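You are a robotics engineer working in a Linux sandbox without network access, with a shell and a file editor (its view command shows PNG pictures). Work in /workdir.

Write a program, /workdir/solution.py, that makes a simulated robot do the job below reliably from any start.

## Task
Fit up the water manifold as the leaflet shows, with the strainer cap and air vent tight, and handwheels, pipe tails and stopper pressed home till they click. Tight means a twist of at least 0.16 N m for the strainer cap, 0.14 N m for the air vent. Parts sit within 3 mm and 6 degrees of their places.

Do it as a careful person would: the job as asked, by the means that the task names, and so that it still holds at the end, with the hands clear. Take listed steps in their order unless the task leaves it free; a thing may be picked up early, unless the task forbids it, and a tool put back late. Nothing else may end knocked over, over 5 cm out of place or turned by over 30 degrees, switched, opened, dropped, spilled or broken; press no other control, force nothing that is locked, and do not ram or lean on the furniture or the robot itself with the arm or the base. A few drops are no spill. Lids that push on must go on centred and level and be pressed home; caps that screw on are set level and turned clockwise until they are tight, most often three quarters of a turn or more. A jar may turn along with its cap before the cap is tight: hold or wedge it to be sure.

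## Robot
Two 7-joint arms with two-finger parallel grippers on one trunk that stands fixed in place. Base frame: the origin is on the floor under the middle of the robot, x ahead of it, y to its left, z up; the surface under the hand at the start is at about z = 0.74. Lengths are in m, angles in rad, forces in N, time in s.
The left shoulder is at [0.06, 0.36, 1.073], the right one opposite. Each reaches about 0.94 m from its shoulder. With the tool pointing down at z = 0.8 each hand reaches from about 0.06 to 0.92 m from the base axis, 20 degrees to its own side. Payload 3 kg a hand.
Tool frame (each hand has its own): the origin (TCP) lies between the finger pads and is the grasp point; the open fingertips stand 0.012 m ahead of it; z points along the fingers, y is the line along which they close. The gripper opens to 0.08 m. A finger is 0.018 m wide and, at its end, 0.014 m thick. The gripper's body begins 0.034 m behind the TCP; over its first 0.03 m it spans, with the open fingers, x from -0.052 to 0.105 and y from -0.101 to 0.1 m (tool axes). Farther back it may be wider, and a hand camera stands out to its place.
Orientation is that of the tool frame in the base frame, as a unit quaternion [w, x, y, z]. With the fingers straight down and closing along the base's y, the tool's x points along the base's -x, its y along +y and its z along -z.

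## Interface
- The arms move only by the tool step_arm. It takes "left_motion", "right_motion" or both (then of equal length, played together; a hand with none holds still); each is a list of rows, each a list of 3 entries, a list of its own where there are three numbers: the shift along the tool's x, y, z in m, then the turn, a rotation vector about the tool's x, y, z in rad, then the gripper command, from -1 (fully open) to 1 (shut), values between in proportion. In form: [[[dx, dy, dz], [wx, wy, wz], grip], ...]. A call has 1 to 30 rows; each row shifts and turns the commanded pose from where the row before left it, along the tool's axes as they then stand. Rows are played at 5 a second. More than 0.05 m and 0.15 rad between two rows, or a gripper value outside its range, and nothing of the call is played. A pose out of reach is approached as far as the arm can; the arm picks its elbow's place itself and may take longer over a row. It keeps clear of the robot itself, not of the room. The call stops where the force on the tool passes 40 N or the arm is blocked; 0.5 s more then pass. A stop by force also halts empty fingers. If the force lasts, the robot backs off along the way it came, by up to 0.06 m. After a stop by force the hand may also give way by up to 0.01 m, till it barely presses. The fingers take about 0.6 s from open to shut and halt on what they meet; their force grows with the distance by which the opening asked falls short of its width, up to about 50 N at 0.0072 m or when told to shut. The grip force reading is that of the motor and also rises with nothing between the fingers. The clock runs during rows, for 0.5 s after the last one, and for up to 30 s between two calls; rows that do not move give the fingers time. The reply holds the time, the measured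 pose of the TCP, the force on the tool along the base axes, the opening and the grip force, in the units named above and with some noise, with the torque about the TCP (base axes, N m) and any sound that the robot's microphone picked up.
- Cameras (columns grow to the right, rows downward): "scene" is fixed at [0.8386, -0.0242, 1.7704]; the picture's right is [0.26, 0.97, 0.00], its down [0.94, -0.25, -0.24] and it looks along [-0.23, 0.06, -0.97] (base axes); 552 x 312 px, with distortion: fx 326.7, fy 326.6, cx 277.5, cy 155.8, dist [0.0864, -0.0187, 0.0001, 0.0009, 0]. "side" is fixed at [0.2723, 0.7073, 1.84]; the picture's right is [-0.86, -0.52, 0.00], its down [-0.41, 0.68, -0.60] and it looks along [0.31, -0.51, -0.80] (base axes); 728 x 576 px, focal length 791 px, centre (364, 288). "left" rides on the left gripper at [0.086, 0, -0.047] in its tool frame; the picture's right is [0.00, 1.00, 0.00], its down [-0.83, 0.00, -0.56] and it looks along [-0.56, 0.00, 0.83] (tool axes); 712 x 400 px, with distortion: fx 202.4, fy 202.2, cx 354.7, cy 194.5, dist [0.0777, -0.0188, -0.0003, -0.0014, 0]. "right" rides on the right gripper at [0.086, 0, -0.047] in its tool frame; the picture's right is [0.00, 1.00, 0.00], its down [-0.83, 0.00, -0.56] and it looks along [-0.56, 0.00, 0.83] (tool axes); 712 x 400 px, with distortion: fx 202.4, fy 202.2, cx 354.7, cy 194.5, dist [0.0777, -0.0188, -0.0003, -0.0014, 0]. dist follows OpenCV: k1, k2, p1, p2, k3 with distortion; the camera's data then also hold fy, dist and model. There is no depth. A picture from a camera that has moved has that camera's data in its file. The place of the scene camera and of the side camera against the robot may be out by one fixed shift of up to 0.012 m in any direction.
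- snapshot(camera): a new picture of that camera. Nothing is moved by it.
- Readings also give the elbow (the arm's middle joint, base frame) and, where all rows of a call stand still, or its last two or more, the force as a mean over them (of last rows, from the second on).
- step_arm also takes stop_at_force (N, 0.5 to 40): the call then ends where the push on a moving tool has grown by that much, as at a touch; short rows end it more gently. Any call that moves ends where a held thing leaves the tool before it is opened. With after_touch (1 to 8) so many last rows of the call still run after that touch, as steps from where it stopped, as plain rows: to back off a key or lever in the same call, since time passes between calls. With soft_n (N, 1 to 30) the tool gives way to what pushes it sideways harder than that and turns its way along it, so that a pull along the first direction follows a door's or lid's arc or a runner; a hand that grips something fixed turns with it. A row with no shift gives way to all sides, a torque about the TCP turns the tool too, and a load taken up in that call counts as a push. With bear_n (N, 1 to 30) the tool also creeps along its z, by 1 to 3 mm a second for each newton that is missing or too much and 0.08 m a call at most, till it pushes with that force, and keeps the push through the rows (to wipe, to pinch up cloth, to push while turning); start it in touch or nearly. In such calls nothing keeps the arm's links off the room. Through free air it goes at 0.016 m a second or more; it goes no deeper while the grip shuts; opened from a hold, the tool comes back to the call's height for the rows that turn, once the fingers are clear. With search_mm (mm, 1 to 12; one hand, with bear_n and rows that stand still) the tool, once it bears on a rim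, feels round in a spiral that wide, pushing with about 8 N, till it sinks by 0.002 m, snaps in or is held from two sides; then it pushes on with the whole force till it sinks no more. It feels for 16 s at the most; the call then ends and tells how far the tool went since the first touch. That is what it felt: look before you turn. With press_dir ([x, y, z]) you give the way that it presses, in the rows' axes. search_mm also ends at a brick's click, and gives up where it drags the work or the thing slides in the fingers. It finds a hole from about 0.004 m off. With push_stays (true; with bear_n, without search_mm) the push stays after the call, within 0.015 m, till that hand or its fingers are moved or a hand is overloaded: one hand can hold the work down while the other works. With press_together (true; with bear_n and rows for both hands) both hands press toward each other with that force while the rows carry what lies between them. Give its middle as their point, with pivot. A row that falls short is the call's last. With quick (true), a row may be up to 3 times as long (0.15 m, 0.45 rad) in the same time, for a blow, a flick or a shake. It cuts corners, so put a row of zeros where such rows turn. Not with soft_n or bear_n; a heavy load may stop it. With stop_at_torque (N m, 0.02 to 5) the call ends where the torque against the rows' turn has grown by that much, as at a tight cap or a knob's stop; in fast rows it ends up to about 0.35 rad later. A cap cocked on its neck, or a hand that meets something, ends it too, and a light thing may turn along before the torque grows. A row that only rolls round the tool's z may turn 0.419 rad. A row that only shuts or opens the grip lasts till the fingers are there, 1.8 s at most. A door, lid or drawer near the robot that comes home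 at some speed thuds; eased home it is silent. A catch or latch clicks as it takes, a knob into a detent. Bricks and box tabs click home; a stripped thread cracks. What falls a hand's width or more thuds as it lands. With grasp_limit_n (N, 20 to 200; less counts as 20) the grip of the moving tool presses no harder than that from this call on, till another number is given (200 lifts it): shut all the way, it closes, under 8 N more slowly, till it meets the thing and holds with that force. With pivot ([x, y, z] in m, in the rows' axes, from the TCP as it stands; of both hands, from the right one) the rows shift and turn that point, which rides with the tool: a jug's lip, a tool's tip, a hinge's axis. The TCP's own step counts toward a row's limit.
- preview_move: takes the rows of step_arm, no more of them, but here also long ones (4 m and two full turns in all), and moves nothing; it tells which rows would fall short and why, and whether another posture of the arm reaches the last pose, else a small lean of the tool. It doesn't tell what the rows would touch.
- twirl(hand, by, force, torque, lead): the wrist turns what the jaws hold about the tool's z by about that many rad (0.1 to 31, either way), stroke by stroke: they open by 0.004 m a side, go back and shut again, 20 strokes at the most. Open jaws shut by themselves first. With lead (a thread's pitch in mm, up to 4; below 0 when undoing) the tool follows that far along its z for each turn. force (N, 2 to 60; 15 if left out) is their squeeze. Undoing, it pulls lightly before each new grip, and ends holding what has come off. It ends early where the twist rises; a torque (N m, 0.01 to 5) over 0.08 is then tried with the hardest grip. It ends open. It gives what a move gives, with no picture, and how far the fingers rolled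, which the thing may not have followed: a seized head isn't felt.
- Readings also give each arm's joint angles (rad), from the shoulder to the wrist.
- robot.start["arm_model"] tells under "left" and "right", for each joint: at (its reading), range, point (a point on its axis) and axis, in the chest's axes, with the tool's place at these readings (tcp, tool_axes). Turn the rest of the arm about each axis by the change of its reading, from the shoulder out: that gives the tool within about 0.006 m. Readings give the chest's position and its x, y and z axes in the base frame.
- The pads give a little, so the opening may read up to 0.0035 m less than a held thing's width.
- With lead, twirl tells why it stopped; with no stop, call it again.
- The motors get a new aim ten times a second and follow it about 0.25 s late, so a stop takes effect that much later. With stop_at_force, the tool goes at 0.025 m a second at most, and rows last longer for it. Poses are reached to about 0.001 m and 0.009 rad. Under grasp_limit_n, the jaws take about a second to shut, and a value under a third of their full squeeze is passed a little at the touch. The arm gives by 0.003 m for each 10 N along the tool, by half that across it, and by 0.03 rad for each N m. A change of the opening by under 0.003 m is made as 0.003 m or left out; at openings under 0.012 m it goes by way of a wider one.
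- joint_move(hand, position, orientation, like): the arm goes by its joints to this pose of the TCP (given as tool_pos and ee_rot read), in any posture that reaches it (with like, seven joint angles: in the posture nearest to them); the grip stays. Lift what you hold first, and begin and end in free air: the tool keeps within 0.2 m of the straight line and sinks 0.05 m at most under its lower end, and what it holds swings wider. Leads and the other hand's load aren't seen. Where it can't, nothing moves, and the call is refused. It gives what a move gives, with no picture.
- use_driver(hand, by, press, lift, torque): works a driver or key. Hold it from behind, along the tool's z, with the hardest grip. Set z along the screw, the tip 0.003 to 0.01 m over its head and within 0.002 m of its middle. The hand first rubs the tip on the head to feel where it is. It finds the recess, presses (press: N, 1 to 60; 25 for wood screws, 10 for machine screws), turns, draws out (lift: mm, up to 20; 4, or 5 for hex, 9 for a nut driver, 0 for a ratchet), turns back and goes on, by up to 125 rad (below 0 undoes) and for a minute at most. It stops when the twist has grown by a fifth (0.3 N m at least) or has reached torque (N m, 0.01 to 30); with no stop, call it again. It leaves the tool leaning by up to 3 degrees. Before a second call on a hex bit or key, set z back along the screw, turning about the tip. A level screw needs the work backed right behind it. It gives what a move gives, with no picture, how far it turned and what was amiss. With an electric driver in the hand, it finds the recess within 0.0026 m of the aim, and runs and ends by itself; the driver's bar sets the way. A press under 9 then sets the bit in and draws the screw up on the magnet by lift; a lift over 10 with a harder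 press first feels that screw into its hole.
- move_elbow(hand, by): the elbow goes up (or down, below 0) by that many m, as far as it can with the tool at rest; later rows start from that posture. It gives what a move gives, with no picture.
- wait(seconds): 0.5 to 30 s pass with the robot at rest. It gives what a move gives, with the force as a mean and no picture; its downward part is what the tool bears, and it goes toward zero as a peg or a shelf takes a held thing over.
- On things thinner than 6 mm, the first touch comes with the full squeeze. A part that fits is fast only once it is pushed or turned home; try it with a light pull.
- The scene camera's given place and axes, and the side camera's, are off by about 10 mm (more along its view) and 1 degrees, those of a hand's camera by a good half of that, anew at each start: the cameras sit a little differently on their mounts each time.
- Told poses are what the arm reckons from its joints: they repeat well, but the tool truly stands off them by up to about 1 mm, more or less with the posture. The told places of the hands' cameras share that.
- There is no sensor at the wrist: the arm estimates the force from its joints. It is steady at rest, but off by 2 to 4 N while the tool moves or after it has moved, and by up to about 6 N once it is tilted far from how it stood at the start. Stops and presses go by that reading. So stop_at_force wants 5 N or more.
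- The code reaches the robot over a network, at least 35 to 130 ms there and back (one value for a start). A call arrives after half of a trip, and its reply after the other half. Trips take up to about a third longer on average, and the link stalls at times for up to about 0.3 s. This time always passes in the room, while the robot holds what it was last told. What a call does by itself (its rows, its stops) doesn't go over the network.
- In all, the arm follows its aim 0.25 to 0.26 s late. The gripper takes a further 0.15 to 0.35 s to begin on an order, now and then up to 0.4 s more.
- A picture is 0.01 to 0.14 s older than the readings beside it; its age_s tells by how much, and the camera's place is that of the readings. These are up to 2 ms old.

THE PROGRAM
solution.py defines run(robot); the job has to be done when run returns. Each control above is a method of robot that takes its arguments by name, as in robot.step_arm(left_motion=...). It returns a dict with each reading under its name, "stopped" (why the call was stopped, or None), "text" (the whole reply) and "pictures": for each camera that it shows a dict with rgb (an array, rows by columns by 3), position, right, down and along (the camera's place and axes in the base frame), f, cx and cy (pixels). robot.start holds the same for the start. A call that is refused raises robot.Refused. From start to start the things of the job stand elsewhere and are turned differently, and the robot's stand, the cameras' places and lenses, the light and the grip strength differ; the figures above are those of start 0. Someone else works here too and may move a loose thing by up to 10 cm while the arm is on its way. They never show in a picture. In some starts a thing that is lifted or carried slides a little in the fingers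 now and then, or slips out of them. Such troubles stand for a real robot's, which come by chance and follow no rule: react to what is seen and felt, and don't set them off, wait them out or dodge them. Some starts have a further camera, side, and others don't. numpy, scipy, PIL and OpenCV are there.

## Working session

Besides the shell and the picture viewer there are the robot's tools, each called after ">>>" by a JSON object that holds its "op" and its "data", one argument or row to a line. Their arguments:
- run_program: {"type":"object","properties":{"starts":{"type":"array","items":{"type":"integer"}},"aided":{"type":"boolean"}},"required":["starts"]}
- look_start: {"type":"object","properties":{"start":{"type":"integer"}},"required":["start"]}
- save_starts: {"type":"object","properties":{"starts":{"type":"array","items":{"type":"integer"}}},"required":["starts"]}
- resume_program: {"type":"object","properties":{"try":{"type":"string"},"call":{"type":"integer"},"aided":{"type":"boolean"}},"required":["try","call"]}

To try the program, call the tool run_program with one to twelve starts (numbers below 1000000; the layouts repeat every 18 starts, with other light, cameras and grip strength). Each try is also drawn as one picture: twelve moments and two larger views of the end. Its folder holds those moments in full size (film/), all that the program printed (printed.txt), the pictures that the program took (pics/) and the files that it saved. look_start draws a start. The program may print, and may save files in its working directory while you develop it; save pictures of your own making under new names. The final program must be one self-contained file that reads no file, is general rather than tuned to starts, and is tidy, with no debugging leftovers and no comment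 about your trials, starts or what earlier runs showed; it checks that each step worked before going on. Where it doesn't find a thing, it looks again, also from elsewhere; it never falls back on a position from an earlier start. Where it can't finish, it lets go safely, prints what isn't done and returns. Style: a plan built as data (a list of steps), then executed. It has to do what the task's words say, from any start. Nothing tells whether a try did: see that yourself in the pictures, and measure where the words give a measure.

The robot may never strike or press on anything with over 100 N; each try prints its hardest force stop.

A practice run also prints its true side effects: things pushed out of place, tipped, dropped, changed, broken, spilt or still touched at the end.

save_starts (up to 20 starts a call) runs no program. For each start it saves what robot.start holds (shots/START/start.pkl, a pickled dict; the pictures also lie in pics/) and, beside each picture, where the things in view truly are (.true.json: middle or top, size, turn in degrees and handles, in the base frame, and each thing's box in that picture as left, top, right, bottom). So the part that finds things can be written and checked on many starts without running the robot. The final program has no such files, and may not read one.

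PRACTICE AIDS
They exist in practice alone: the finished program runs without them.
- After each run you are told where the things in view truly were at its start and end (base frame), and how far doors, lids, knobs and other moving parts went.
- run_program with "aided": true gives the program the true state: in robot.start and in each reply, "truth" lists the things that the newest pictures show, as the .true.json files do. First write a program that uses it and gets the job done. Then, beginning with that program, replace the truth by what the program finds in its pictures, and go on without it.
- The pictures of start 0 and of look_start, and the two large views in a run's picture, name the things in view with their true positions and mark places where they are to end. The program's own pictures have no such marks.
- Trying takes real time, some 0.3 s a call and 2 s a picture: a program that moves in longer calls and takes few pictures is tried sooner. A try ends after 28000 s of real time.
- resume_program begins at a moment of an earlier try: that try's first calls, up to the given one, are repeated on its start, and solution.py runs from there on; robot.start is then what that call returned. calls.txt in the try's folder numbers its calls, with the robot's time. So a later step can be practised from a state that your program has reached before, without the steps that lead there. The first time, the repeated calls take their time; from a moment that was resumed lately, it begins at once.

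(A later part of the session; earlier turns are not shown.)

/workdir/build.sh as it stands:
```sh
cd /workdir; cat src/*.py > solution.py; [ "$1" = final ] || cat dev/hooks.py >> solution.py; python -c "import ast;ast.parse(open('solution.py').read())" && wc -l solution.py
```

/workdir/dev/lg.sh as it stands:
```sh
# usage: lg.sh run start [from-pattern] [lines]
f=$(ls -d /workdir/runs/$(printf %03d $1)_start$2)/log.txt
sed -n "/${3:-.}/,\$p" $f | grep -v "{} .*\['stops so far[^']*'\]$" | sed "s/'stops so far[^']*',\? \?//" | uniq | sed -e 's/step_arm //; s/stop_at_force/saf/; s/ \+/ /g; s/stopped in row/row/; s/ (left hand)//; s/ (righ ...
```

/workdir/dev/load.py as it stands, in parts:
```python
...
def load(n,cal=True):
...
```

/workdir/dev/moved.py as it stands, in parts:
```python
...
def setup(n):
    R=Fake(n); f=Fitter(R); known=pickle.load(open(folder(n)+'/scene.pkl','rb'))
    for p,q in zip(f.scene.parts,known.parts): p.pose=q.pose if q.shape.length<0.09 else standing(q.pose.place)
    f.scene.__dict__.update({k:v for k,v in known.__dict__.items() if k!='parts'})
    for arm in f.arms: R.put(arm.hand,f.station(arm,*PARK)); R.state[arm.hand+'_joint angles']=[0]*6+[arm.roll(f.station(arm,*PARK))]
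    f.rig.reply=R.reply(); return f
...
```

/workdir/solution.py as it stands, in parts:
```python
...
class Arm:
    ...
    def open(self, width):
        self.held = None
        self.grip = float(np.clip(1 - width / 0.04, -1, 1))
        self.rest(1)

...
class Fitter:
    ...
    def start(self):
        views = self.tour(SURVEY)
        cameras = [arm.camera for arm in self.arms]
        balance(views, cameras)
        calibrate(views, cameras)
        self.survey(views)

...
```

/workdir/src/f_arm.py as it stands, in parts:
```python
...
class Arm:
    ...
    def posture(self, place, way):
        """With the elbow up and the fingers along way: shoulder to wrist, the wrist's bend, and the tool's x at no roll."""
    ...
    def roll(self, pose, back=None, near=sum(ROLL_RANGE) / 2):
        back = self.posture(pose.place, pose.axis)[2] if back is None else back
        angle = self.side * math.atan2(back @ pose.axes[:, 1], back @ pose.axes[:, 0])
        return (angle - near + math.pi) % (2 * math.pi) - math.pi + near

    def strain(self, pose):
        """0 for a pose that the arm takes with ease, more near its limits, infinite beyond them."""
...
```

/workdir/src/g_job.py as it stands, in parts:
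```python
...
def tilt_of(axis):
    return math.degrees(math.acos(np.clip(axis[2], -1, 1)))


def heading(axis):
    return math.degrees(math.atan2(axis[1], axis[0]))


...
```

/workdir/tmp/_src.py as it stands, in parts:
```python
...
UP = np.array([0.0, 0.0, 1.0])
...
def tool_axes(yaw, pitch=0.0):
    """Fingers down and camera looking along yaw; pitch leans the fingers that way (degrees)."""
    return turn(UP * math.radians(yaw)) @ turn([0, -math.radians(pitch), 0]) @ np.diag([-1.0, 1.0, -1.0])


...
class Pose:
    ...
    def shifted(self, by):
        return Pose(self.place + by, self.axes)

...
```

>>> {"op": "run_program", "data": {
  "starts": [61,65,66,67,68,69,70,71,72,73]
}}

```text
start 61: the program ran to its end; ended at 1213 s after 457 calls; force stops 4, the hardest at 45 N; side effects: none; picture: runs/020_start61/film.png
truly, at the start (base frame, m): water manifold middle [0.691, -0.09, 0.776], turned -22.0 degrees; strainer middle [0.773, 0.275, 0.776], turned -157.0 degrees; strainer cap middle [0.785, 0.204, 0.763], turned 97.0 degrees; air vent middle [0.846, 0.25, 0.762], turned 130.0 degrees; handwheel middle [0.663, 0.089, 0.761], turned -9.0 degrees; pipe tail middle [0.738, -0.473, 0.798], turned -91.0 degrees; handwheel middle [0.69, 0.272, 0.761], turned -87.0 degrees; pipe tail middle [0.66, -0.342, 0.798], turned -91.0 degrees; handwheel middle [0.624, 0.236, 0.761], turned 55.0 degrees; pipe tail middle [0.74, -0.343, 0.798], turned -91.0 degrees; handwheel middle [0.695, 0.203, 0.761], turned -81.0 degrees; blanking stopper middle [0.715, -0.389, 0.758], turned 72.0 degrees; valve parts board middle [0.739, 0.216, 0.744], turned -81.0 degrees; pipe board middle [0.739, -0.403, 0.752], turned -91.0 degrees
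truly, at the end (base frame, m): water manifold middle [0.675, -0.098, 0.776], turned -27.0 degrees; strainer middle [0.584, -0.013, 0.792], turned -162.0 degrees; strainer cap middle [0.583, -0.013, 0.812], turned 92.0 degrees; air vent middle [0.803, -0.123, 0.822], turned 83.0 degrees; handwheel middle [0.63, -0.037, 0.816], turned -23.0 degrees; pipe tail middle [0.599, -0.099, 0.834], turned -93.0 degrees; handwheel middle [0.673, -0.058, 0.816], turned -85.0 degrees; pipe tail middle [0.642, -0.121, 0.834], turned -93.0 degrees; handwheel middle [0.716, -0.079, 0.816], turned 128.0 degrees; pipe tail middle [0.685, -0.142, 0.834], turned -72.0 degrees; handwheel middle [0.759, -0.101, 0.816], turned -42.0 degrees; blanking stopper middle [0.728, -0.164, 0.805], turned -140.0 degrees; orange work t-shirt middle [0.712, -0.669, 0.784], its own corners (two of the hem, then the upper outer ends) [[0.72, -0.762, 0.743], [0.694, -0.658, 0.742], [0.841, -0.749, 0.752], [0.653, -0.737, 0.741]], the middle of its top edge [0.744, -0.558, 0.745], 12% lying open; pipe board middle [0.739, -0.402, 0.752], turned -91.0 degrees
Fitting the air vent: the fingers did not get hold of the manifold; trying again.
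Fitting the stopper: the stopper is no longer between the fingers; trying again.
The manifold is fitted up.

start 65: the program ran to its end; ended at 776 s after 298 calls; force stops 3, the hardest at 41 N; side effects: none; picture: runs/020_start65/film.png
truly, at the start (base frame, m): water manifold middle [0.711, -0.053, 0.776], turned -91.0 degrees; strainer middle [0.77, 0.315, 0.776], turned -90.0 degrees; strainer cap middle [0.77, 0.245, 0.763], turned -90.0 degrees; air vent middle [0.869, 0.144, 0.754], turned 121.0 degrees; handwheel middle [0.61, 0.193, 0.761], turned -99.0 degrees; pipe tail middle [0.68, -0.484, 0.798], turned -96.0 degrees; handwheel middle [0.695, 0.31, 0.761], turned -90.0 degrees; pipe tail middle [0.614, -0.346, 0.798], turned -96.0 degrees; handwheel middle [0.668, 0.396, 0.753], turned -58.0 degrees; pipe tail middle [0.694, -0.355, 0.798], turned -96.0 degrees; handwheel middle [0.711, 0.233, 0.761], turned -167.0 degrees; blanking stopper middle [0.655, -0.413, 0.759], turned -85.0 degrees; valve parts board middle [0.705, 0.25, 0.744], turned -90.0 degrees; pipe board middle [0.687, -0.414, 0.752], turned -96.0 degrees
truly, at the end (base frame, m): water manifold middle [0.71, -0.053, 0.776], turned -91.0 degrees; strainer middle [0.747, 0.067, 0.792], turned -92.0 degrees; strainer cap middle [0.747, 0.067, 0.812], turned -91.0 degrees; air vent middle [0.744, -0.178, 0.822], turned -22.0 degrees; handwheel middle [0.746, 0.015, 0.816], turned -151.0 degrees; pipe tail middle [0.676, 0.015, 0.834], turned -99.0 degrees; handwheel middle [0.745, -0.033, 0.816], turned -50.0 degrees; pipe tail middle [0.675, -0.033, 0.834], turned -62.0 degrees; handwheel middle [0.745, -0.081, 0.816], turned -40.0 degrees;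 pipe tail middle [0.691, -0.359, 0.798], turned -96.0 degrees; handwheel middle [0.744, -0.129, 0.816], turned -129.0 degrees; blanking stopper middle [0.716, -0.444, 0.759], turned -40.0 degrees; pipe board middle [0.685, -0.418, 0.752], turned -96.0 degrees; orange work t-shirt middle [0.662, -0.669, 0.784], its own corners (two of the hem, then the upper outer ends) [[0.67, -0.762, 0.743], [0.644, -0.658, 0.742], [0.791, -0.749, 0.752], [0.603, -0.737, 0.741]], the middle of its top edge [0.694, -0.558, 0.745], 12% lying open; leaflet middle [0.948, -0.087, 0.873], turned -91.0 degrees
Fitting the stopper: the right hand did not get to its pose (None); trying again.
Stopping: the right hand did not get to its pose (None).
Not fitted: stopper, yellow pipe tail.

start 66: the program ran to its end; ended at 988 s after 373 calls; force stops 1, the hardest at 43 N; side effects: none; picture: runs/020_start66/film.png
truly, at the start (base frame, m): water manifold middle [0.684, -0.096, 0.776], turned 179.0 degrees; strainer middle [0.757, 0.248, 0.776], turned -88.0 degrees; strainer cap middle [0.723, 0.16, 0.763], turned -82.0 degrees; air vent middle [0.723, 0.1, 0.762], turned 85.0 degrees; handwheel middle [0.832, 0.008, 0.753], turned 67.0 degrees; pipe tail middle [0.705, -0.49, 0.798], turned -90.0 degrees; handwheel middle [0.682, 0.241, 0.761], turned -88.0 degrees; pipe tail middle [0.625, -0.36, 0.798], turned -90.0 degrees; handwheel middle [0.608, 0.265, 0.761], turned 142.0 degrees; pipe tail middle [0.705, -0.36, 0.798], turned -90.0 degrees; handwheel middle [0.655, 0.144, 0.761], turned -34.0 degrees; blanking stopper middle [0.648, -0.479, 0.758], turned 0.0 degrees; valve parts board middle [0.694, 0.181, 0.744], turned -88.0 degrees; pipe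 board middle [0.705, -0.42, 0.752], turned -90.0 degrees
truly, at the end (base frame, m): water manifold middle [0.684, -0.096, 0.776], turned 178.0 degrees; strainer middle [0.803, -0.135, 0.792], turned -90.0 degrees; strainer cap middle [0.803, -0.134, 0.812], turned 165.0 degrees; air vent middle [0.558, -0.127, 0.822], turned 130.0 degrees; handwheel middle [0.751, -0.133, 0.816], turned 86.0 degrees; pipe tail middle [0.753, -0.063, 0.834], turned -91.0 degrees; handwheel middle [0.703, -0.131, 0.816], turned -20.0 degrees; pipe tail middle [0.705, -0.062, 0.834], turned -62.0 degrees; handwheel middle [0.655, -0.13, 0.816], turned -110.0 degrees; pipe tail middle [0.657, -0.06, 0.834], turned -91.0 degrees; handwheel middle [0.607, -0.129, 0.816], turned -36.0 degrees; blanking stopper middle [0.609, -0.059, 0.805], turned -58.0 degrees; orange work t-shirt middle [0.662, -0.719, 0.784], its own corners (two of the hem, then the upper outer ends) [[0.67, -0.812, 0.743], [0.644, -0.708, 0.742], [0.791, -0.799, 0.752], [0.603, -0.787, 0.741]], the middle of its top edge [0.694, -0.608, 0.745], 12% lying open; pipe board middle [0.705, -0.42, 0.752], turned -90.0 degrees
The manifold is fitted up.

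start 67: the program ran to its end; ended at 935 s after 355 calls; force stops 1, the hardest at 41 N; side effects: none; picture: runs/020_start67/film.png
truly, at the start (base frame, m): water manifold middle [0.609, -0.061, 0.776], turned 4.0 degrees; strainer middle [0.707, 0.309, 0.776], turned -86.0 degrees; strainer cap middle [0.712, 0.239, 0.763], turned -86.0 degrees; air vent middle [0.806, 0.304, 0.754], turned 91.0 degrees; handwheel middle [0.575, 0.238, 0.761], turned -24.0 degrees; pipe tail middle [0.616, -0.446, 0.798], turned -100.0 degrees; handwheel middle [0.654, 0.239, 0.761], turned 132.0 degrees; pipe tail middle [0.559, -0.304, 0.798], turned -100.0 degrees; handwheel middle [0.648, 0.074, 0.753], turned -40.0 degrees; pipe tail middle [0.638, -0.318, 0.798], turned -100.0 degrees; handwheel middle [0.628, 0.304, 0.761], turned 32.0 degrees; blanking stopper middle [0.613, -0.349, 0.759], turned -38.0 degrees; pipe board middle [0.628, -0.377, 0.752], turned -100.0 degrees; valve parts board middle [0.647, 0.24, 0.744], turned -86.0 degrees; leaflet middle [0.892, -0.059, 0.873], turned -89.0 degrees
truly, at the end (base frame, m): water manifold middle [0.609, -0.06, 0.776], turned 4.0 degrees; strainer middle [0.487, -0.034, 0.792], turned -88.0 degrees; strainer cap middle [0.487, -0.034, 0.812], turned -87.0 degrees; air vent middle [0.731, -0.017, 0.822], turned 59.0 degrees; handwheel middle [0.539, -0.03, 0.816], turned 71.0 degrees; pipe tail middle [0.543, -0.1, 0.834], turned -102.0 degrees; handwheel middle [0.587, -0.027, 0.816], turned 130.0 degrees; pipe tail middle [0.591, -0.097, 0.834], turned -103.0 degrees; handwheel middle [0.634, -0.024, 0.816], turned -12.0 degrees; pipe tail middle [0.639, -0.093, 0.834], turned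 -103.0 degrees; handwheel middle [0.682, -0.02, 0.816], turned 30.0 degrees; blanking stopper middle [0.687, -0.09, 0.805], turned -93.0 degrees; orange work t-shirt middle [0.612, -0.669, 0.784], its own corners (two of the hem, then the upper outer ends) [[0.62, -0.762, 0.743], [0.594, -0.658, 0.742], [0.741, -0.749, 0.752], [0.553, -0.737, 0.741]], the middle of its top edge [0.644, -0.558, 0.745], 12% lying open; pipe board middle [0.628, -0.377, 0.752], turned -100.0 degrees; valve parts board middle [0.647, 0.24, 0.744], turned -86.0 degrees
Fitting the air vent: the air vent is no longer between the fingers; trying again.
The manifold is fitted up.

start 68: the program ran to its end; ended at 943 s after 354 calls; force stops 1, the hardest at 42 N; side effects: none; picture: runs/020_start68/film.png
truly, at the start (base frame, m): water manifold middle [0.628, -0.146, 0.776], turned -7.0 degrees; strainer middle [0.66, 0.216, 0.776], turned 170.0 degrees; strainer cap middle [0.709, 0.161, 0.763], turned -93.0 degrees; air vent middle [0.72, 0.352, 0.754], turned -44.0 degrees; handwheel middle [0.814, 0.035, 0.753], turned -26.0 degrees; pipe tail middle [0.664, -0.515, 0.798], turned -94.0 degrees; handwheel middle [0.66, 0.269, 0.761], turned 11.0 degrees; pipe tail middle [0.594, -0.379, 0.798], turned -94.0 degrees; handwheel middle [0.888, 0.123, 0.753], turned 171.0 degrees; pipe tail middle [0.674, -0.385, 0.798], turned -94.0 degrees; handwheel middle [0.765, 0.198, 0.761], turned 18.0 degrees; blanking stopper middle [0.714, -0.389, 0.759], turned -62.0 degrees; valve parts board middle [0.705, 0.2, 0.744], turned -90.0 degrees; pipe board middle [0.669, -0.445, 0.752], turned -94.0 degrees
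truly, at the end (base frame, m): water manifold middle [0.628, -0.146, 0.776], turned -7.0 degrees; strainer middle [0.514, -0.096, 0.792], turned 168.0 degrees; strainer cap middle [0.514, -0.096, 0.812], turned -6.0 degrees; air vent middle [0.756, -0.127, 0.822], turned 106.0 degrees; handwheel middle [0.565, -0.102, 0.816], turned 172.0 degrees; pipe tail middle [0.556, -0.172, 0.834], turned -98.0 degrees; handwheel middle [0.613, -0.108, 0.816], turned 7.0 degrees; pipe tail middle [0.604, -0.178, 0.834], turned -98.0 degrees; handwheel middle [0.66, -0.115, 0.816], turned 121.0 degrees; pipe tail middle [0.651, -0.184, 0.834], turned -97.0 degrees; handwheel middle [0.708, -0.121, 0.816], turned 136.0 degrees; blanking stopper middle [0.699, -0.19, 0.805], turned -94.0 degrees; pipe board middle [0.67, -0.445, 0.752], turned -94.0 degrees; orange work t-shirt middle [0.662, -0.719, 0.784], its own corners (two of the hem, then the upper outer ends) [[0.67, -0.812, 0.743], [0.644, -0.708, 0.742], [0.791, -0.799, 0.752], [0.603, -0.787, 0.741]], the middle of its top edge [0.694, -0.608, 0.745], 12% lying open
The manifold is fitted up.

start 69: the program ran to its end; ended at 859 s after 318 calls; force stops 1, the hardest at 42 N; side effects: none; picture: runs/020_start69/film.png
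truly, at the start (base frame, m): water manifold middle [0.621, -0.037, 0.776], turned 161.0 degrees; strainer middle [0.642, 0.311, 0.776], turned 164.0 degrees; strainer cap middle [0.77, 0.245, 0.763], turned -90.0 degrees; air vent middle [0.729, 0.357, 0.762], turned -1.0 degrees; handwheel middle [0.782, 0.184, 0.761], turned -152.0 degrees; pipe tail middle [0.688, -0.458, 0.798], turned -82.0 degrees; handwheel middle [0.635, 0.255, 0.761], turned -177.0 degrees; pipe tail middle [0.591, -0.341, 0.798], turned -82.0 degrees; handwheel middle [0.693, 0.134, 0.761], turned 180.0 degrees; pipe tail middle [0.67, -0.329, 0.798], turned -82.0 degrees; handwheel middle [0.693, 0.259, 0.761], turned 75.0 degrees; blanking stopper middle [0.616, -0.426, 0.758], turned 3.0 degrees; valve parts board middle [0.705, 0.25, 0.744], turned -90.0 degrees; pipe board middle [0.679, -0.389, 0.752], turned -82.0 degrees; leaflet middle [0.962, -0.036, 0.873], turned -89.0 degrees
truly, at the end (base frame, m): water manifold middle [0.621, -0.037, 0.776], turned 161.0 degrees; strainer middle [0.722, -0.11, 0.792], turned -129.0 degrees; strainer cap middle [0.723, -0.11, 0.812], turned -103.0 degrees; air vent middle [0.492, -0.029, 0.822], turned 79.0 degrees; handwheel middle [0.674, -0.093, 0.816], turned 157.0 degrees; pipe tail middle [0.697, -0.027, 0.834], turned -82.0 degrees; handwheel middle [0.629, -0.077, 0.816], turned -179.0 degrees; pipe tail middle [0.652, -0.011, 0.834], turned -82.0 degrees; handwheel middle [0.583, -0.061, 0.816], turned 178.0 degrees; pipe tail middle [0.606, 0.005, 0.834], turned -82.0 degrees; handwheel middle [0.538, -0.045, 0.816], turned 73.0 degrees; blanking stopper middle [0.561, 0.021, 0.805], turned -69.0 degrees; orange work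 t-shirt middle [0.662, -0.669, 0.784], its own corners (two of the hem, then the upper outer ends) [[0.67, -0.762, 0.743], [0.644, -0.658, 0.742], [0.791, -0.749, 0.752], [0.603, -0.737, 0.741]], the middle of its top edge [0.694, -0.558, 0.745], 12% lying open; pipe board middle [0.679, -0.389, 0.752], turned -82.0 degrees
The manifold is fitted up.

start 70: the program ran to its end; ended at 1143 s after 430 calls; force stops 5, the hardest at 45 N; side effects: none; picture: runs/020_start70/film.png
truly, at the start (base frame, m): water manifold middle [0.744, 0.002, 0.776], turned 92.0 degrees; strainer middle [0.745, 0.361, 0.776], turned 141.0 degrees; strainer cap middle [0.663, 0.236, 0.763], turned -63.0 degrees; air vent middle [0.714, 0.534, 0.754], turned 86.0 degrees; handwheel middle [0.592, 0.128, 0.753], turned 125.0 degrees; pipe tail middle [0.705, -0.39, 0.798], turned -90.0 degrees; handwheel middle [0.77, 0.281, 0.761], turned 21.0 degrees; pipe tail middle [0.625, -0.26, 0.798], turned -90.0 degrees; handwheel middle [0.882, 0.291, 0.753], turned 10.0 degrees; pipe tail middle [0.705, -0.26, 0.798], turned -90.0 degrees; handwheel middle [0.65, 0.306, 0.761], turned -73.0 degrees; blanking stopper middle [0.656, -0.329, 0.759], turned 52.0 degrees; pipe board middle [0.705, -0.32, 0.752], turned -90.0 degrees; valve parts board middle [0.705, 0.3, 0.744], turned -90.0 degrees
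truly, at the end (base frame, m): water manifold middle [0.743, 0.002, 0.776], turned 92.0 degrees; strainer middle [0.714, -0.12, 0.792], turned 49.0 degrees; strainer cap middle [0.713, -0.119, 0.812], turned -90.0 degrees; air vent middle [0.703, 0.125, 0.822], turned 65.0 degrees; handwheel middle [0.711, -0.067, 0.816], turned -178.0 degrees; pipe tail middle [0.781, -0.064, 0.834], turned -102.0 degrees; handwheel middle [0.709, -0.02, 0.816], turned -30.0 degrees; pipe tail middle [0.779, -0.017, 0.834], turned -170.0 degrees; handwheel middle [0.707, 0.028, 0.816], turned 111.0 degrees; pipe tail middle [0.777, 0.031, 0.834], turned -100.0 degrees; handwheel middle [0.705, 0.076, 0.816], turned 82.0 degrees; blanking stopper middle [0.775, 0.079, 0.805], turned -91.0 degrees; orange work t-shirt middle [0.662, -0.619, 0.784], its own corners (two of the hem, then the upper outer ends) [[0.67, -0.712, 0.743], [0.644, -0.608, 0.742], [0.791, -0.699, 0.752], [0.603, -0.687, 0.741]], the middle of its top edge [0.694, -0.508, 0.745], 12% lying open; pipe board middle [0.705, -0.32, 0.752], turned -90.0 degrees; valve parts board middle [0.705, 0.3, 0.744], turned -90.0 degrees
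Fitting the black handwheel: the black handwheel is no longer between the fingers; trying again.
The manifold is fitted up.

start 71: the program ran to its end; ended at 327 s after 119 calls; force stops 1, the hardest at 40 N; side effects: none; picture: runs/020_start71/film.png
truly, at the start (base frame, m): water manifold middle [0.693, 0.017, 0.776], turned 172.0 degrees; strainer middle [0.82, 0.415, 0.776], turned -90.0 degrees; strainer cap middle [0.82, 0.345, 0.763], turned -90.0 degrees; air vent middle [0.559, 0.277, 0.754], turned -129.0 degrees; handwheel middle [0.943, 0.292, 0.753], turned 149.0 degrees; pipe tail middle [0.714, -0.384, 0.798], turned -90.0 degrees; handwheel middle [0.824, 0.285, 0.761], turned -58.0 degrees; pipe tail middle [0.634, -0.254, 0.798], turned -90.0 degrees; handwheel middle [0.879, 0.506, 0.753], turned -165.0 degrees; pipe tail middle [0.714, -0.254, 0.798], turned -90.0 degrees; handwheel middle [0.692, 0.316, 0.761], turned 102.0 degrees; blanking stopper middle [0.773, -0.294, 0.759], turned 57.0 degrees; pipe board middle [0.714, -0.314, 0.752], turned -90.0 degrees; valve parts board middle [0.755, 0.35, 0.744], turned -90.0 degrees; orange work t-shirt middle [0.712, -0.569, 0.784], its own corners (two of the hem, then the upper outer ends) [[0.72, -0.662, 0.743], [0.694, -0.558, 0.742], [0.841, -0.649, 0.752], [0.653, -0.637, 0.741]], the middle of its top edge [0.744, -0.458, 0.745], 12% lying open
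truly, at the end (base frame, m): water manifold middle [0.671, 0.008, 0.776], turned 175.0 degrees; strainer middle [0.787, -0.036, 0.792], turned -154.0 degrees; strainer cap middle [0.788, -0.036, 0.812], turned -101.0 degrees; air vent middle [0.559, 0.277, 0.754], turned -129.0 degrees; handwheel middle [0.943, 0.292, 0.753], turned 149.0 degrees; pipe tail middle [0.714, -0.384, 0.798], turned -90.0 degrees; handwheel middle [0.824, 0.285, 0.761], turned -58.0 degrees; pipe tail middle [0.634, -0.254, 0.798], turned -90.0 degrees; handwheel middle [0.879, 0.506, 0.753], turned -165.0 degrees; pipe tail middle [0.714, -0.254, 0.798], turned -90.0 degrees; handwheel middle [0.692, 0.316, 0.761], turned 102.0 degrees; blanking stopper middle [0.773, -0.294, 0.759], turned 57.0 degrees; orange work t-shirt middle [0.712, -0.569, 0.784], its own corners (two of the hem, then the upper outer ends) [[0.72, -0.662, 0.743], [0.694, -0.558, 0.742], [0.841, -0.649, 0.752], [0.653, -0.637, 0.741]], the middle of its top edge [0.744, -0.458, 0.745], 12% lying open; pipe board middle [0.714, -0.314, 0.752], turned -90.0 degrees
Fitting the air vent: the right hand did not get to its pose (None); trying again.
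Stopping: the right hand did not get to its pose (None).
Not fitted: air vent, stopper, blue handwheel, green handwheel, yellow handwheel, black handwheel, blue pipe tail, green pipe tail, yellow pipe tail.

start 72: the program ran to its end; ended at 881 s after 321 calls; force stops 2, the hardest at 44 N; side effects: none; picture: runs/020_start72/film.png
truly, at the start (base frame, m): water manifold middle [0.77, -0.012, 0.776], turned 98.0 degrees; strainer middle [0.808, 0.264, 0.776], turned -117.0 degrees; strainer cap middle [0.731, 0.248, 0.763], turned -21.0 degrees; air vent middle [0.64, 0.331, 0.762], turned -91.0 degrees; handwheel middle [0.858, 0.231, 0.761], turned -133.0 degrees; pipe tail middle [0.755, -0.39, 0.798], turned -90.0 degrees; handwheel middle [0.723, 0.344, 0.761], turned 88.0 degrees; pipe tail middle [0.675, -0.26, 0.798], turned -90.0 degrees; handwheel middle [0.653, 0.381, 0.761], turned -148.0 degrees; pipe tail middle [0.755, -0.26, 0.798], turned -90.0 degrees; handwheel middle [0.823, 0.32, 0.761], turned -47.0 degrees; blanking stopper middle [0.693, -0.358, 0.758], turned 12.0 degrees; valve parts board middle [0.755, 0.315, 0.744], turned -96.0 degrees; pipe board middle [0.755, -0.32, 0.752], turned -90.0 degrees
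truly, at the end (base frame, m): water manifold middle [0.769, -0.012, 0.776], turned 98.0 degrees; strainer middle [0.751, -0.136, 0.792], turned -109.0 degrees; strainer cap middle [0.751, -0.136, 0.812], turned -22.0 degrees; air vent middle [0.718, 0.107, 0.822], turned 103.0 degrees; handwheel middle [0.744, -0.084, 0.816], turned -155.0 degrees; pipe tail middle [0.813, -0.075, 0.834], turned -96.0 degrees; handwheel middle [0.737, -0.036, 0.816], turned 96.0 degrees; pipe tail middle [0.807, -0.027, 0.834], turned -111.0 degrees; handwheel middle [0.731, 0.011, 0.816], turned -150.0 degrees; pipe tail middle [0.8, 0.02, 0.834], turned -112.0 degrees; handwheel middle [0.725, 0.059, 0.816], turned -49.0 degrees; blanking stopper middle [0.794, 0.068, 0.805], turned -19.0 degrees; orange work t-shirt middle [0.712, -0.619, 0.784], its own corners (two of the hem, then the upper outer ends) [[0.72, -0.712, 0.743], [0.694, -0.608, 0.742], [0.841, -0.699, 0.752], [0.653, -0.687, 0.741]], the middle of its top edge [0.744, -0.508, 0.745], 12% lying open
The manifold is fitted up.

start 73: the program ran to its end; ended at 1214 s after 472 calls; force stops 7, the hardest at 47 N; side effects: none; picture: runs/020_start73/film.png
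truly, at the start (base frame, m): water manifold middle [0.659, -0.146, 0.776], turned -9.0 degrees; strainer middle [0.734, 0.236, 0.776], turned -83.0 degrees; strainer cap middle [0.742, 0.167, 0.763], turned -83.0 degrees; air vent middle [0.807, 0.299, 0.754], turned 118.0 degrees; handwheel middle [0.584, -0.021, 0.753], turned 85.0 degrees; pipe tail middle [0.69, -0.497, 0.798], turned -94.0 degrees; handwheel middle [0.686, 0.218, 0.761], turned 26.0 degrees; pipe tail middle [0.62, -0.362, 0.798], turned -94.0 degrees; handwheel middle [0.739, 0.374, 0.753], turned -78.0 degrees; pipe tail middle [0.7, -0.368, 0.798], turned -94.0 degrees; handwheel middle [0.649, 0.147, 0.761], turned 102.0 degrees; blanking stopper middle [0.645, -0.465, 0.759], turned 24.0 degrees; valve parts board middle [0.677, 0.164, 0.744], turned -83.0 degrees; pipe board middle [0.695, -0.427, 0.752], turned -94.0 degrees
truly, at the end (base frame, m): water manifold middle [0.659, -0.145, 0.776], turned -9.0 degrees; strainer middle [0.545, -0.094, 0.792], turned -85.0 degrees; strainer cap middle [0.545, -0.093, 0.812], turned -77.0 degrees; air vent middle [0.787, -0.13, 0.822], turned 121.0 degrees; handwheel middle [0.597, -0.101, 0.816], turned -14.0 degrees; pipe tail middle [0.586, -0.17, 0.834], turned -94.0 degrees; handwheel middle [0.644, -0.108, 0.816], turned 24.0 degrees; pipe tail middle [0.634, -0.177, 0.834], turned -95.0 degrees; handwheel middle [0.692, -0.115, 0.816], turned -51.0 degrees; pipe tail middle [0.681, -0.184, 0.834], turned -85.0 degrees; handwheel middle [0.739, -0.122, 0.816], turned 90.0 degrees; blanking stopper middle [0.729, -0.191, 0.805], turned -69.0 degrees; pipe board middle [0.696, -0.428, 0.752], turned -94.0 degrees; orange work t-shirt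 middle [0.662, -0.718, 0.784], its own corners (two of the hem, then the upper outer ends) [[0.67, -0.812, 0.743], [0.644, -0.708, 0.742], [0.791, -0.799, 0.752], [0.603, -0.787, 0.741]], the middle of its top edge [0.694, -0.608, 0.745], 12% lying open
Fitting the strainer cap: the strainer cap is no longer between the fingers; trying again.
Fitting the green pipe tail: the green pipe tail is not seen at its place; trying again.
The manifold is fitted up.
```

```bash
cd /workdir && W=230 bash dev/lg.sh 20 65 "=== stopper" 40; echo; W=230 bash dev/lg.sh 20 71 "=== air vent" 40; tail -22 runs/020_start71/calls.txt | cut -c1-250
```

```text
[251|683] fit ==================== stopper
[256|692] confirm -> w48 True [ 648.74 -432.99 758.15] z[0.39 0.92 0.02] 
[256|692] take right stopper [ 651.5 -411.9 765.5] yaw 157 tilt 40.0 cost 7.4 w 41/57
[261|716] . right {'saf': 9} [ 651.2 -411.4 766.1] F [1.0, 3.4, 3.1] o 0.0571 []
[263|719] put_down right for right
[268|743] . right {} [ 717.1 -439.8 812.7] F [0.9, 0.8, 0.8] o 0.04 ['right hand out of reach, approached as far as the arm can: row 2 (row 2: joint 5, 6 at its end (1 is at the shoulder); short by 0.007 m and 0.07 rad)']
[270|745] . right {} [ 717. -439.8 812.8] F [1.2, 2.6, 1.7] o 0.04 ['right hand out of reach, approached as far as the arm can: row 2 (row 2: joint 5, 6 at its end (1 is at the shoulder); short by 0.008 m and 0.122 rad)']
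Fitting the stopper: the right hand did not get to its pose (None); trying again.
[272|747] . right {} [ 714.9 -440. 833.8] F [-1.5, 1.9, 1.8] o 0.04 ['right hand out of reach, approached as far as the arm can: row 2 (row 2: joint 5, 6 at its end (1 is at the shoulder); short by 0.009 m and 0.017 rad)']
[272|747] put_down right for right
[273|750] . right {} [ 714.8 -441. 834.2] F [-0.3, 0.7, 2.5] o 0.04 ['right hand out of reach, approached as far as the arm can: row 2 (row 2: joint 5, 6 at its end (1 is at the shoulder); short by 0.008 m and 0.122 rad)']
[275|752] . right {} [ 713.9 -440.6 833.2] F [-1.0, 1.9, 1.6] o 0.04 ['right hand out of reach, approached as far as the arm can: row 2 (row 2: joint 5, 6 at its end (1 is at the shoulder); short by 0.008 m and 0.122 rad)']
[277|754] . right {} [ 713.8 -441.5 831.9] F [-0.7, 1.9, 2.6] o 0.04 ['right hand out of reach, approached as far as the arm can: row 2 (row 2: joint 5, 6 at its end (1 is at the shoulder); short by 0.012 m and 0.14 rad)']
[279|758] . right {'saf': 6} [ 713.5 -441.3 769.3] F [0.2, 1.8, 1.9] o 0.04 ['row 4 FORCE']
[281|760] survey 
[282|761] . right {} [ 712.5 -441.1 847.9] F [1.0, 1.1, 1.1] o 0.0481 ['right hand out of reach, approached as far as the arm can: row 2 (row 2: joint 5, 6 at its end (1 is at the shoulder); short by 0.03 m and 0.017 rad)']
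[284|763] . right {} [ 710.1 -441. 866.2] F [0.6, 2.6, 1.5] o 0.0481 ['right hand out of reach, approached as far as the arm can: row 1 (row 1: joint 5, 6 at its end (1 is at the shoulder); short by 0.011 m and 0.017 rad)']
[286|765] . right {} [ 708.4 -441.1 881.3] F [0.1, 3.6, 1.6] o 0.0481 ['right hand out of reach, approached as far as the arm can: row 1 (row 1: joint 5, 6 at its end (1 is at the shoulder); short by 0.01 m and 0.017 rad)']
[289|768] . right {} [ 706.2 -440.6 896.9] F [0.8, 2.0, 2.0] o 0.056 ['right hand out of reach, approached as far as the arm can: row 1 (row 1: joint 5, 6 at its end (1 is at the shoulder); short by 0.01 m and 0.017 rad)']
[290|769] . right {} [ 704.3 -440.6 905.5] F [1.8, 2.8, 1.1] o 0.056 ['right hand out of reach, approached as far as the arm can: row 1 (row 1: joint 5, 6 at its end (1 is at the shoulder); short by 0.017 m and 0.0 rad)']
[293|772] . right {} [ 703.4 -440.8 915. ] F [0.1, 2.0, 0.9] o 0.056 ['right hand out of reach, approached as far as the arm can: row 1 (row 1: joint 5, 6 at its end (1 is at the shoulder); short by 0.02 m and 0.0 rad)']
[296|774] . right {} [ 702.1 -440.2 922.8] F [-0.2, 2.8, 2.0] o 0.056 ['right hand out of reach, approached as far as the arm can: row 1 (row 1: joint 5, 6 at its end (1 is at the shoulder); short by 0.019 m and 0.0 rad)']
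Stopping: the right hand did not get to its pose (None).
Not fitted: stopper, yellow pipe tail.

[102|304] fit ==================== air vent
[103|306] . right {} [786. -37.7 980.8] F [1.3, 0.0, 2.2] o 0.0798 ['right hand out of reach, approached as far as the arm can: row 5 (row 5: the arm is stretched; short by 0.018 m and 0.0 rad)']
[106|309] . right {} [784.1 -38.3 992.6] F [1.3, 0.0, -0.1] o 0.0798 ['right hand out of reach, approached as far as the arm can: row 1 (row 1: the arm is stretched; short by 0.012 m and 0.0 rad)']
[108|311] . right {} [ 782.8 -39.3 1001.7] F [2.0, -0.3, 1.8] o 0.0798 ['right hand out of reach, approached as far as the arm can: row 1 (row 1: the arm is stretched; short by 0.02 m and 0.0 rad)']
Fitting the air vent: the right hand did not get to its pose (None); trying again.
[109|312] survey 
[110|313] . right {} [ 781.4 -39.8 1013.5] F [0.6, 0.8, 1.6] o 0.0798 ['right hand out of reach, approached as far as the arm can: row 1 (row 1: the arm is stretched; short by 0.012 m and 0.0 rad)']
[112|315] . right {} [ 780. -40.6 1022.3] F [1.1, 0.1, 0.2] o 0.0798 ['right hand out of reach, approached as far as the arm can: row 1 (row 1: the arm is stretched; short by 0.01 m and 0.0 rad)']
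[114|317] . right {} [ 778. -41.6 1031.5] F [2.1, 0.8, 0.6] o 0.0798 ['right hand out of reach, approached as far as the arm can: row 1 (row 1: the arm is stretched; short by 0.019 m and 0.0 rad)']
[116|319] . right {} [ 776.5 -42.6 1040.1] F [0.8, 1.4, 0.8] o 0.0798 ['right hand out of reach, approached as far as the arm can: row 1 (row 1: the arm is stretched; short by 0.01 m and 0.0 rad)']
Stopping: the right hand did not get to its pose (None).
Not fitted: air vent, stopper, blue handwheel, green handwheel, yellow handwheel, black handwheel, blue pipe tail, green pipe tail, yellow pipe tail.
98 300.6 s twirl
99 301.9 s step_arm
100 303.1 s step_arm
101 304.2 s step_arm
102 304.3 s snapshot
103 306.5 s step_arm
104 307.3 s step_arm
105 308.4 s move_elbow
106 309.2 s step_arm
107 310.3 s move_elbow
108 311.4 s step_arm
109 312.4 s move_elbow
110 313.2 s step_arm
111 314.2 s move_elbow
112 315.0 s step_arm
113 316.2 s move_elbow
114 317.2 s step_arm
115 318.3 s move_elbow
116 319.1 s step_arm
117 320.3 s move_elbow
118 326.5 s step_arm
119 327.3 s move_elbow
```

View /workdir/runs/020_start71/film.png

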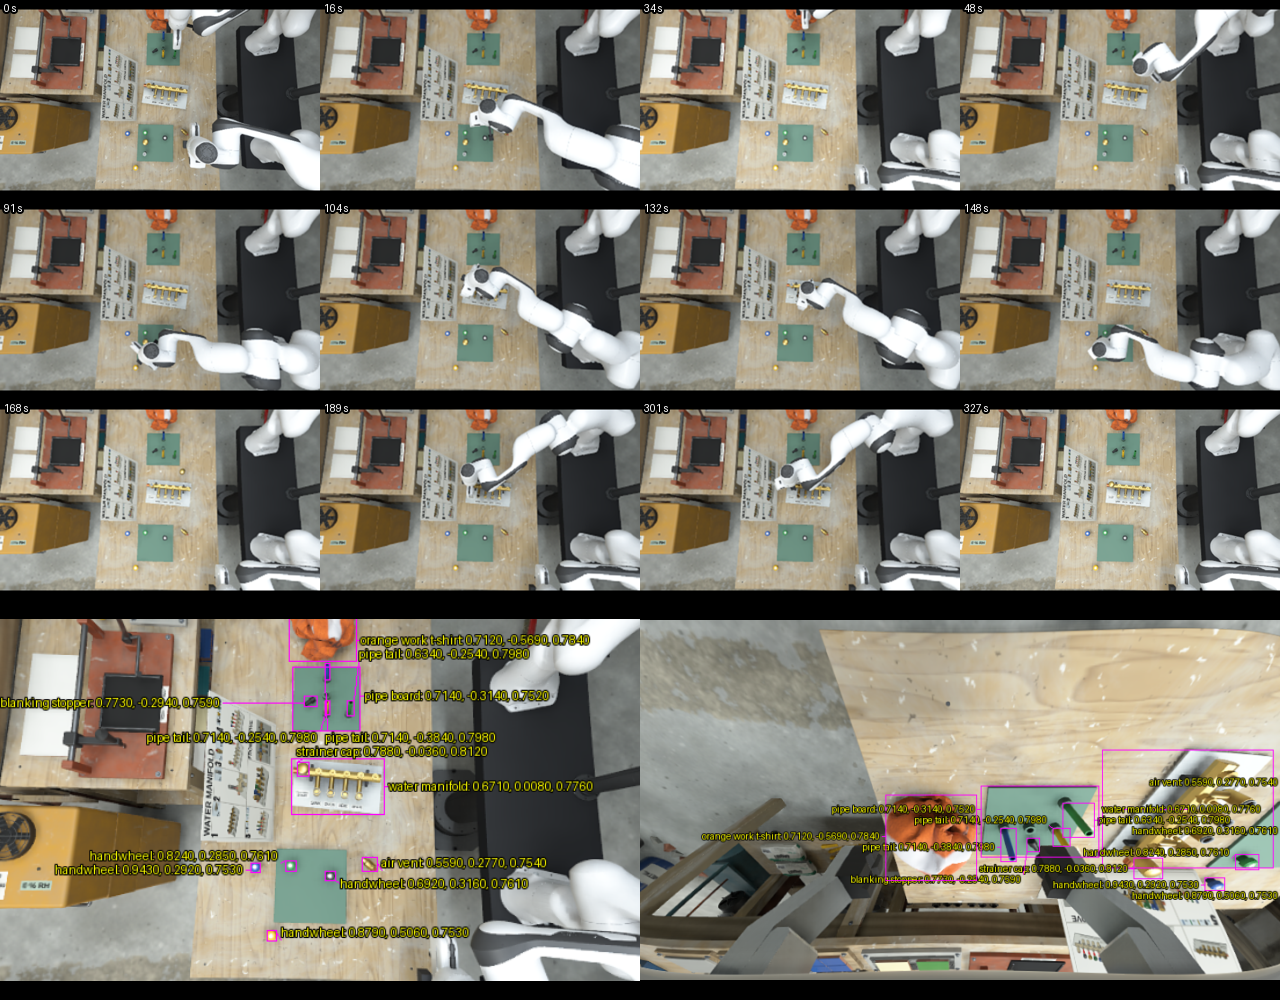

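```bash
cd /workdir && cp solution.py tmp/keep.py && bash build.sh final && cat >> solution.py <<'E'
def run(robot):
    np.set_printoptions(precision=3, suppress=True, linewidth=200)
    s=robot.start
    print(s['right_joint angles'], s['right_elbow'], s['right_tool_pos'], s['right_ee_rot'])
    import pickle; pickle.dump({k:v for k,v in s.items() if k!='pictures'},open('s.pkl','wb'))
E
sed -n 255,272p runs/020_start65/calls.txt; python - <<'E'
import pickle,glob
d=pickle.load(open(sorted(glob.glob('/workdir/shots/*/start.pkl'))[0],'rb'))
for k,v in d['arm_model']['right'].items(): print(k,v)
E
```

```text
1802 solution.py
255 691.8 s step_arm
256 691.9 s snapshot
257 703.9 s step_arm
258 710.4 s step_arm
259 713.0 s step_arm
260 714.2 s step_arm
261 716.1 s step_arm
262 717.8 s step_arm
263 719.0 s step_arm
264 728.8 s step_arm
265 735.5 s step_arm
266 741.5 s step_arm
267 742.4 s move_elbow
268 743.4 s step_arm
269 744.3 s move_elbow
270 745.3 s step_arm
271 746.2 s move_elbow
272 747.2 s step_arm
at [0.25883, 0.33406, 0.085, 1.71374, -0.03142, 1.09415, 0.3536]
range [[-2.86234, 2.86234], [-1.72788, 1.72788], [-2.86234, 2.86234], [0.10472, 3.03687], [-2.86234, 2.86234], [-0.57596, 3.12414], [-3.64774, 2.07694]]
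point [[0.06, -0.36, 0.0], [0.06, -0.36, 0.0], [0.1601, -0.3335, 0.2985], [0.2334, -0.3068, 0.2716], [0.59, -0.178, 0.169], [0.59, -0.178, 0.169], [0.6726, -0.1475, 0.0621]]
axis [[0.0, 0.0, 1.0], [-0.256, 0.9667, 0.0], [0.3169, 0.0839, 0.9447], [-0.3326, 0.9427, 0.0278], [0.834, 0.3078, -0.458], [-0.3463, 0.9381, 0.0], [0.0008, 0.0003, -1.0]]
slides [False, False, False, False, False, False, False]
tcp [0.6727, -0.1474, -0.0379]
tool_axes [[-1.0, 0.0001, -0.0008], [0.0001, 1.0, 0.0003], [0.0008, 0.0003, -1.0]]
```

>>> {"op": "resume_program", "data": {
  "try": "020_start65",
  "call": 268
}}

```text
start 65: the program ran to its end; ended at 743 s after 0 calls; force stops 3, the hardest at 41 N; side effects: manifold pipe black is still touched; picture: runs/021_start65/film.png
truly, at the start (base frame, m): water manifold middle [0.711, -0.053, 0.776], turned -91.0 degrees; strainer middle [0.77, 0.315, 0.776], turned -90.0 degrees; strainer cap middle [0.77, 0.245, 0.763], turned -90.0 degrees; air vent middle [0.869, 0.144, 0.754], turned 121.0 degrees; handwheel middle [0.61, 0.193, 0.761], turned -99.0 degrees; pipe tail middle [0.68, -0.484, 0.798], turned -96.0 degrees; handwheel middle [0.695, 0.31, 0.761], turned -90.0 degrees; pipe tail middle [0.614, -0.346, 0.798], turned -96.0 degrees; handwheel middle [0.668, 0.396, 0.753], turned -58.0 degrees; pipe tail middle [0.694, -0.355, 0.798], turned -96.0 degrees; handwheel middle [0.711, 0.233, 0.761], turned -167.0 degrees; blanking stopper middle [0.655, -0.413, 0.759], turned -85.0 degrees; valve parts board middle [0.705, 0.25, 0.744], turned -90.0 degrees; pipe board middle [0.687, -0.414, 0.752], turned -96.0 degrees
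truly, at the end (base frame, m): water manifold middle [0.71, -0.053, 0.776], turned -91.0 degrees; strainer middle [0.747, 0.067, 0.792], turned -92.0 degrees; strainer cap middle [0.747, 0.067, 0.812], turned -91.0 degrees; air vent middle [0.744, -0.178, 0.822], turned -22.0 degrees; handwheel middle [0.746, 0.015, 0.816], turned -151.0 degrees; pipe tail middle [0.676, 0.015, 0.834], turned -99.0 degrees; handwheel middle [0.745, -0.033, 0.816], turned -50.0 degrees; pipe tail middle [0.675, -0.033, 0.834], turned -62.0 degrees; handwheel middle [0.745, -0.081, 0.816], turned -40.0 degrees; pipe tail middle [0.694, -0.355, 0.798], turned -96.0 degrees; handwheel middle [0.744, -0.129, 0.816], turned -129.0 degrees; blanking stopper middle [0.721, -0.441, 0.804], turned -53.0 degrees; pipe board middle [0.687, -0.414, 0.752], turned -96.0 degrees; orange work t-shirt middle [0.662, -0.669, 0.784], its own corners (two of the hem, then the upper outer ends) [[0.67, -0.762, 0.743], [0.644, -0.658, 0.742], [0.791, -0.749, 0.752], [0.603, -0.737, 0.741]], the middle of its top edge [0.694, -0.558, 0.745], 12% lying open; leaflet middle [0.948, -0.087, 0.873], turned -91.0 degrees
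[0.005, 0.948, -0.225, 1.258, -2.862, -0.569, 0.375] [0.3639, -0.377, 1.1919] [0.7171, -0.44, 0.8127] [-0.031, 0.926, -0.324, 0.192]
```

```bash
cd /workdir/dev && sed -n 1,60p dry.py; cat > x.py <<'E'
from load import *
from moved import setup
from S import *
f=setup(29); arm=f.arms[1]
q=[-0.031, 0.926, -0.324, 0.192]
end=Pose(np.array([.7171,-.44,.8127]),Rotation.from_quat(q[1:]+q[:1]).as_matrix())
print(heading(-end.axes[:,0]),tilt_of(-end.axis),heading(end.axis))
start=Pose(np.array([.6515,-.4119,.7955]),tool_axes(157,-40))
for z in (0.7655,0.7955,0.85,0.9,0.95):
  for p in (start,end):
    p=p.shifted(UP*(z-p.place[2])); l,b,back=arm.posture(p.place,p.axis); print(z,round(np.linalg.norm(l),3),round(b,2),round(arm.roll(p),2),back,arm.strain(p))
E
python x.py; python - <<'E'
import pickle,glob,numpy as np
for n in (46,47,48):
    d=pickle.load(open(f'/workdir/runs/020_start65/w{n:03d}.pkl','rb')); print(d['call'],d['reading'])
E
```

```text
"""Dry run: a perfect robot, no vision. Prints the plan's course and any clash."""
from load import *
import math, traceback
from scipy.spatial.transform import Rotation
MM=S.MM
start0=pickle.load(open(glob.glob('/workdir/shots/*/start.pkl')[0],'rb'))
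V=os.environ.get('V')
class Fake:
    class Refused(Exception): pass
    def __init__(s,n):
        s.start=dict(start0); s.state=dict(s.start); s.notes=[]; s.rows=0; s.looks=0; s.f=None; s.clash={}
    def put(s,h,p):
        x,y,z,w=Rotation.from_matrix(p.axes).as_quat(); s.state[h+'_tool_pos']=p.place; s.state[h+'_ee_rot']=[w,x,y,z]
    def reply(s,**k): return dict(s.state,stopped=None,text='',**{})|k
    def check(s,arm,p):
        sc=s.f.scene; boxes=S.hand_boxes(arm.opening); cur=s.cur
        obst=sc.obstacles(arm.held)
        g=S.gap(boxes,p.inverse()@obst)
        if g<-1.0*MM: s.clash[cur,'hand']=min(s.clash.get((cur,'hand'),0),round(g*1e3,1))
        o=s.f.other(arm); g=S.gap(boxes,p.inverse()@(o.pose@S.box_points(S.hand_boxes(o.opening),0.006)))
        if g<1*MM: s.clash[cur,'arms']=min(s.clash.get((cur,'arms'),1),round(g*1e3,1))
        if arm.strain(p)==math.inf: s.clash[cur,'reach']=s.clash.get((cur,'reach'),0)+1
        if s.f.planner.headroom(p,arm.opening)<-9*MM: s.clash[cur,'ground']=1
    def step_arm(s,left_motion=None,right_motion=None,**k):
        h='left' if left_motion else 'right'; arm=s.f.arms[h=='right']; p=arm.pose; text=''; stopped=None
        for sh,sp,g in left_motion or right_motion:
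            assert np.linalg.norm(sh)<=0.05 and (np.linalg.norm(sp)<=0.15 or np.linalg.norm(sp[:2])<1e-6 and abs(sp[2])<=0.419),(sh,sp)
            q=p@S.Pose(np.array(sh),S.turn(sp)); s.rows+=1
            if 'stop_at_force' in k and arm.held and np.linalg.norm(sh)>0:
                part=q@arm.hold; seat=s.f.planner.seat(s.step)
                if np.linalg.norm((part.place-seat.place)[:2])<3*MM:
                    if part.place[2]<seat.place[2]-MM: stopped='force'; text='heard a snap'; break
                elif (part@arm.held.shape.skin)[:,2].min()<s.f.scene.ground(part.place)-MM: stopped='force'; break
            p=q
            s.state[h+'_opening']=(arm.held and arm.width) or (1-g)*0.04
            s.state[h+'_joint angles']=[0]*6+[arm.roll(p,near=s.state[h+'_joint angles'][6])]
            if np.linalg.norm(sh)+np.linalg.norm(sp)>0: s.check(arm,p)
            if 'stop_at_torque' in k: stopped='torque'; break
        s.put(h,p); return s.reply(text=text,stopped=stopped)
    def move_elbow(s,**k): return s.reply()
    def twirl(s,**k): return s.reply(stopped='torque')
def dry(n):
    R=Fake(n); F=S.Fitter; known=pickle.load(open(folder(n)+'/scene.pkl','rb'))
    def start(f):
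        R.f=f; R.cur='start'
        for p,q in zip(f.scene.parts,known.parts): p.pose=q.pose
        f.scene.__dict__.update({k:v for k,v in known.__dict__.items() if k!='parts'})
        for arm in f.arms: R.put(arm.hand,f.station(arm,*S.PARK)); R.state[arm.hand+'_joint angles']=[0]*6+[arm.roll(f.station(arm,*S.PARK))]
        f.rig.reply=R.reply()
    def look(arm): R.looks+=1
    def shut(arm,w,*a,**k): arm.grip=1.0; R.state[arm.hand+'_opening']=w; arm.rig.reply=R.reply(); return True
    def confirm(f,arm,part):
        R.looks+=1
        if S.lying(part.pose): f.circle_round(arm,part.middle(),1)
        return True
    F.start=start; S.Arm.look=look; S.Arm.shut=shut; F.confirm=confirm; F.check_hold=staticmethod(lambda *a:False); F.measure_manifold=lambda f,*a:True
    F.see_in_seat=lambda *a:0.0; F.survey=lambda f,*a:R.notes.append('SURVEY')
    if not hasattr(F,'_o'): F._o={k:getattr(F,k) for k in ('fit','take','put_down','hand_over','insert','draw_near')}
    def wrap(name,note):
        def g(f,*a):
139.50368286884006 22.426310128468558 -10.11280479924634
0.7655 0.525 0.25 -0.39 [ 0.503 -0.628  0.594] 1.0376114820389133
0.7655 0.574 0.17 -1.38 [-0.44  -0.89  -0.114] inf
0.7955 0.52 0.22 -0.41 [ 0.491 -0.641  0.59 ] 1.126672403652992
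0.7955 0.529 0.09 -2.0 [-0.834 -0.459 -0.306] inf
0.85 0.515 0.19 -0.42 [ 0.487 -0.646  0.588] inf
0.85 0.507 0.14 -2.46 [-0.927 -0.023 -0.375] inf
0.9 0.514 0.19 -0.47 [ 0.454 -0.681  0.574] inf
0.9 0.502 0.23 -2.51 [-0.925  0.03  -0.378] 1.1062146160407764
0.95 0.507 0.21 -0.67 [ 0.308 -0.808  0.503] 1.1587934183325448
0.95 0.503 0.33 -2.53 [-0.924  0.052 -0.379] 0.8043324119816431
251 (array([ 0.679 , -0.0295,  0.9135]), array([[-0.78216351, -0.62301137, -0.00877946],
       [-0.62299137,  0.7822115 , -0.00518768],
       [ 0.01009937,  0.00141191, -0.999948  ]]))
254 (array([ 0.6486, -0.427 ,  0.8211]), array([[-4.05485623e-01, -9.14087119e-01, -5.11356415e-03],
       [-9.14027077e-01,  4.05517646e-01, -1.04853083e-02],
       [ 1.16581257e-02,  4.22294339e-04, -9.99931953e-01]]))
256 (array([ 0.6557, -0.4121,  0.9091]), array([[ 7.24387533e-01, -6.89378573e-01,  4.45921728e-03],
       [-6.89386582e-01, -7.24393540e-01,  3.72435750e-04],
       [ 2.97347897e-03, -3.34391238e-03, -9.99989988e-01]]))
```

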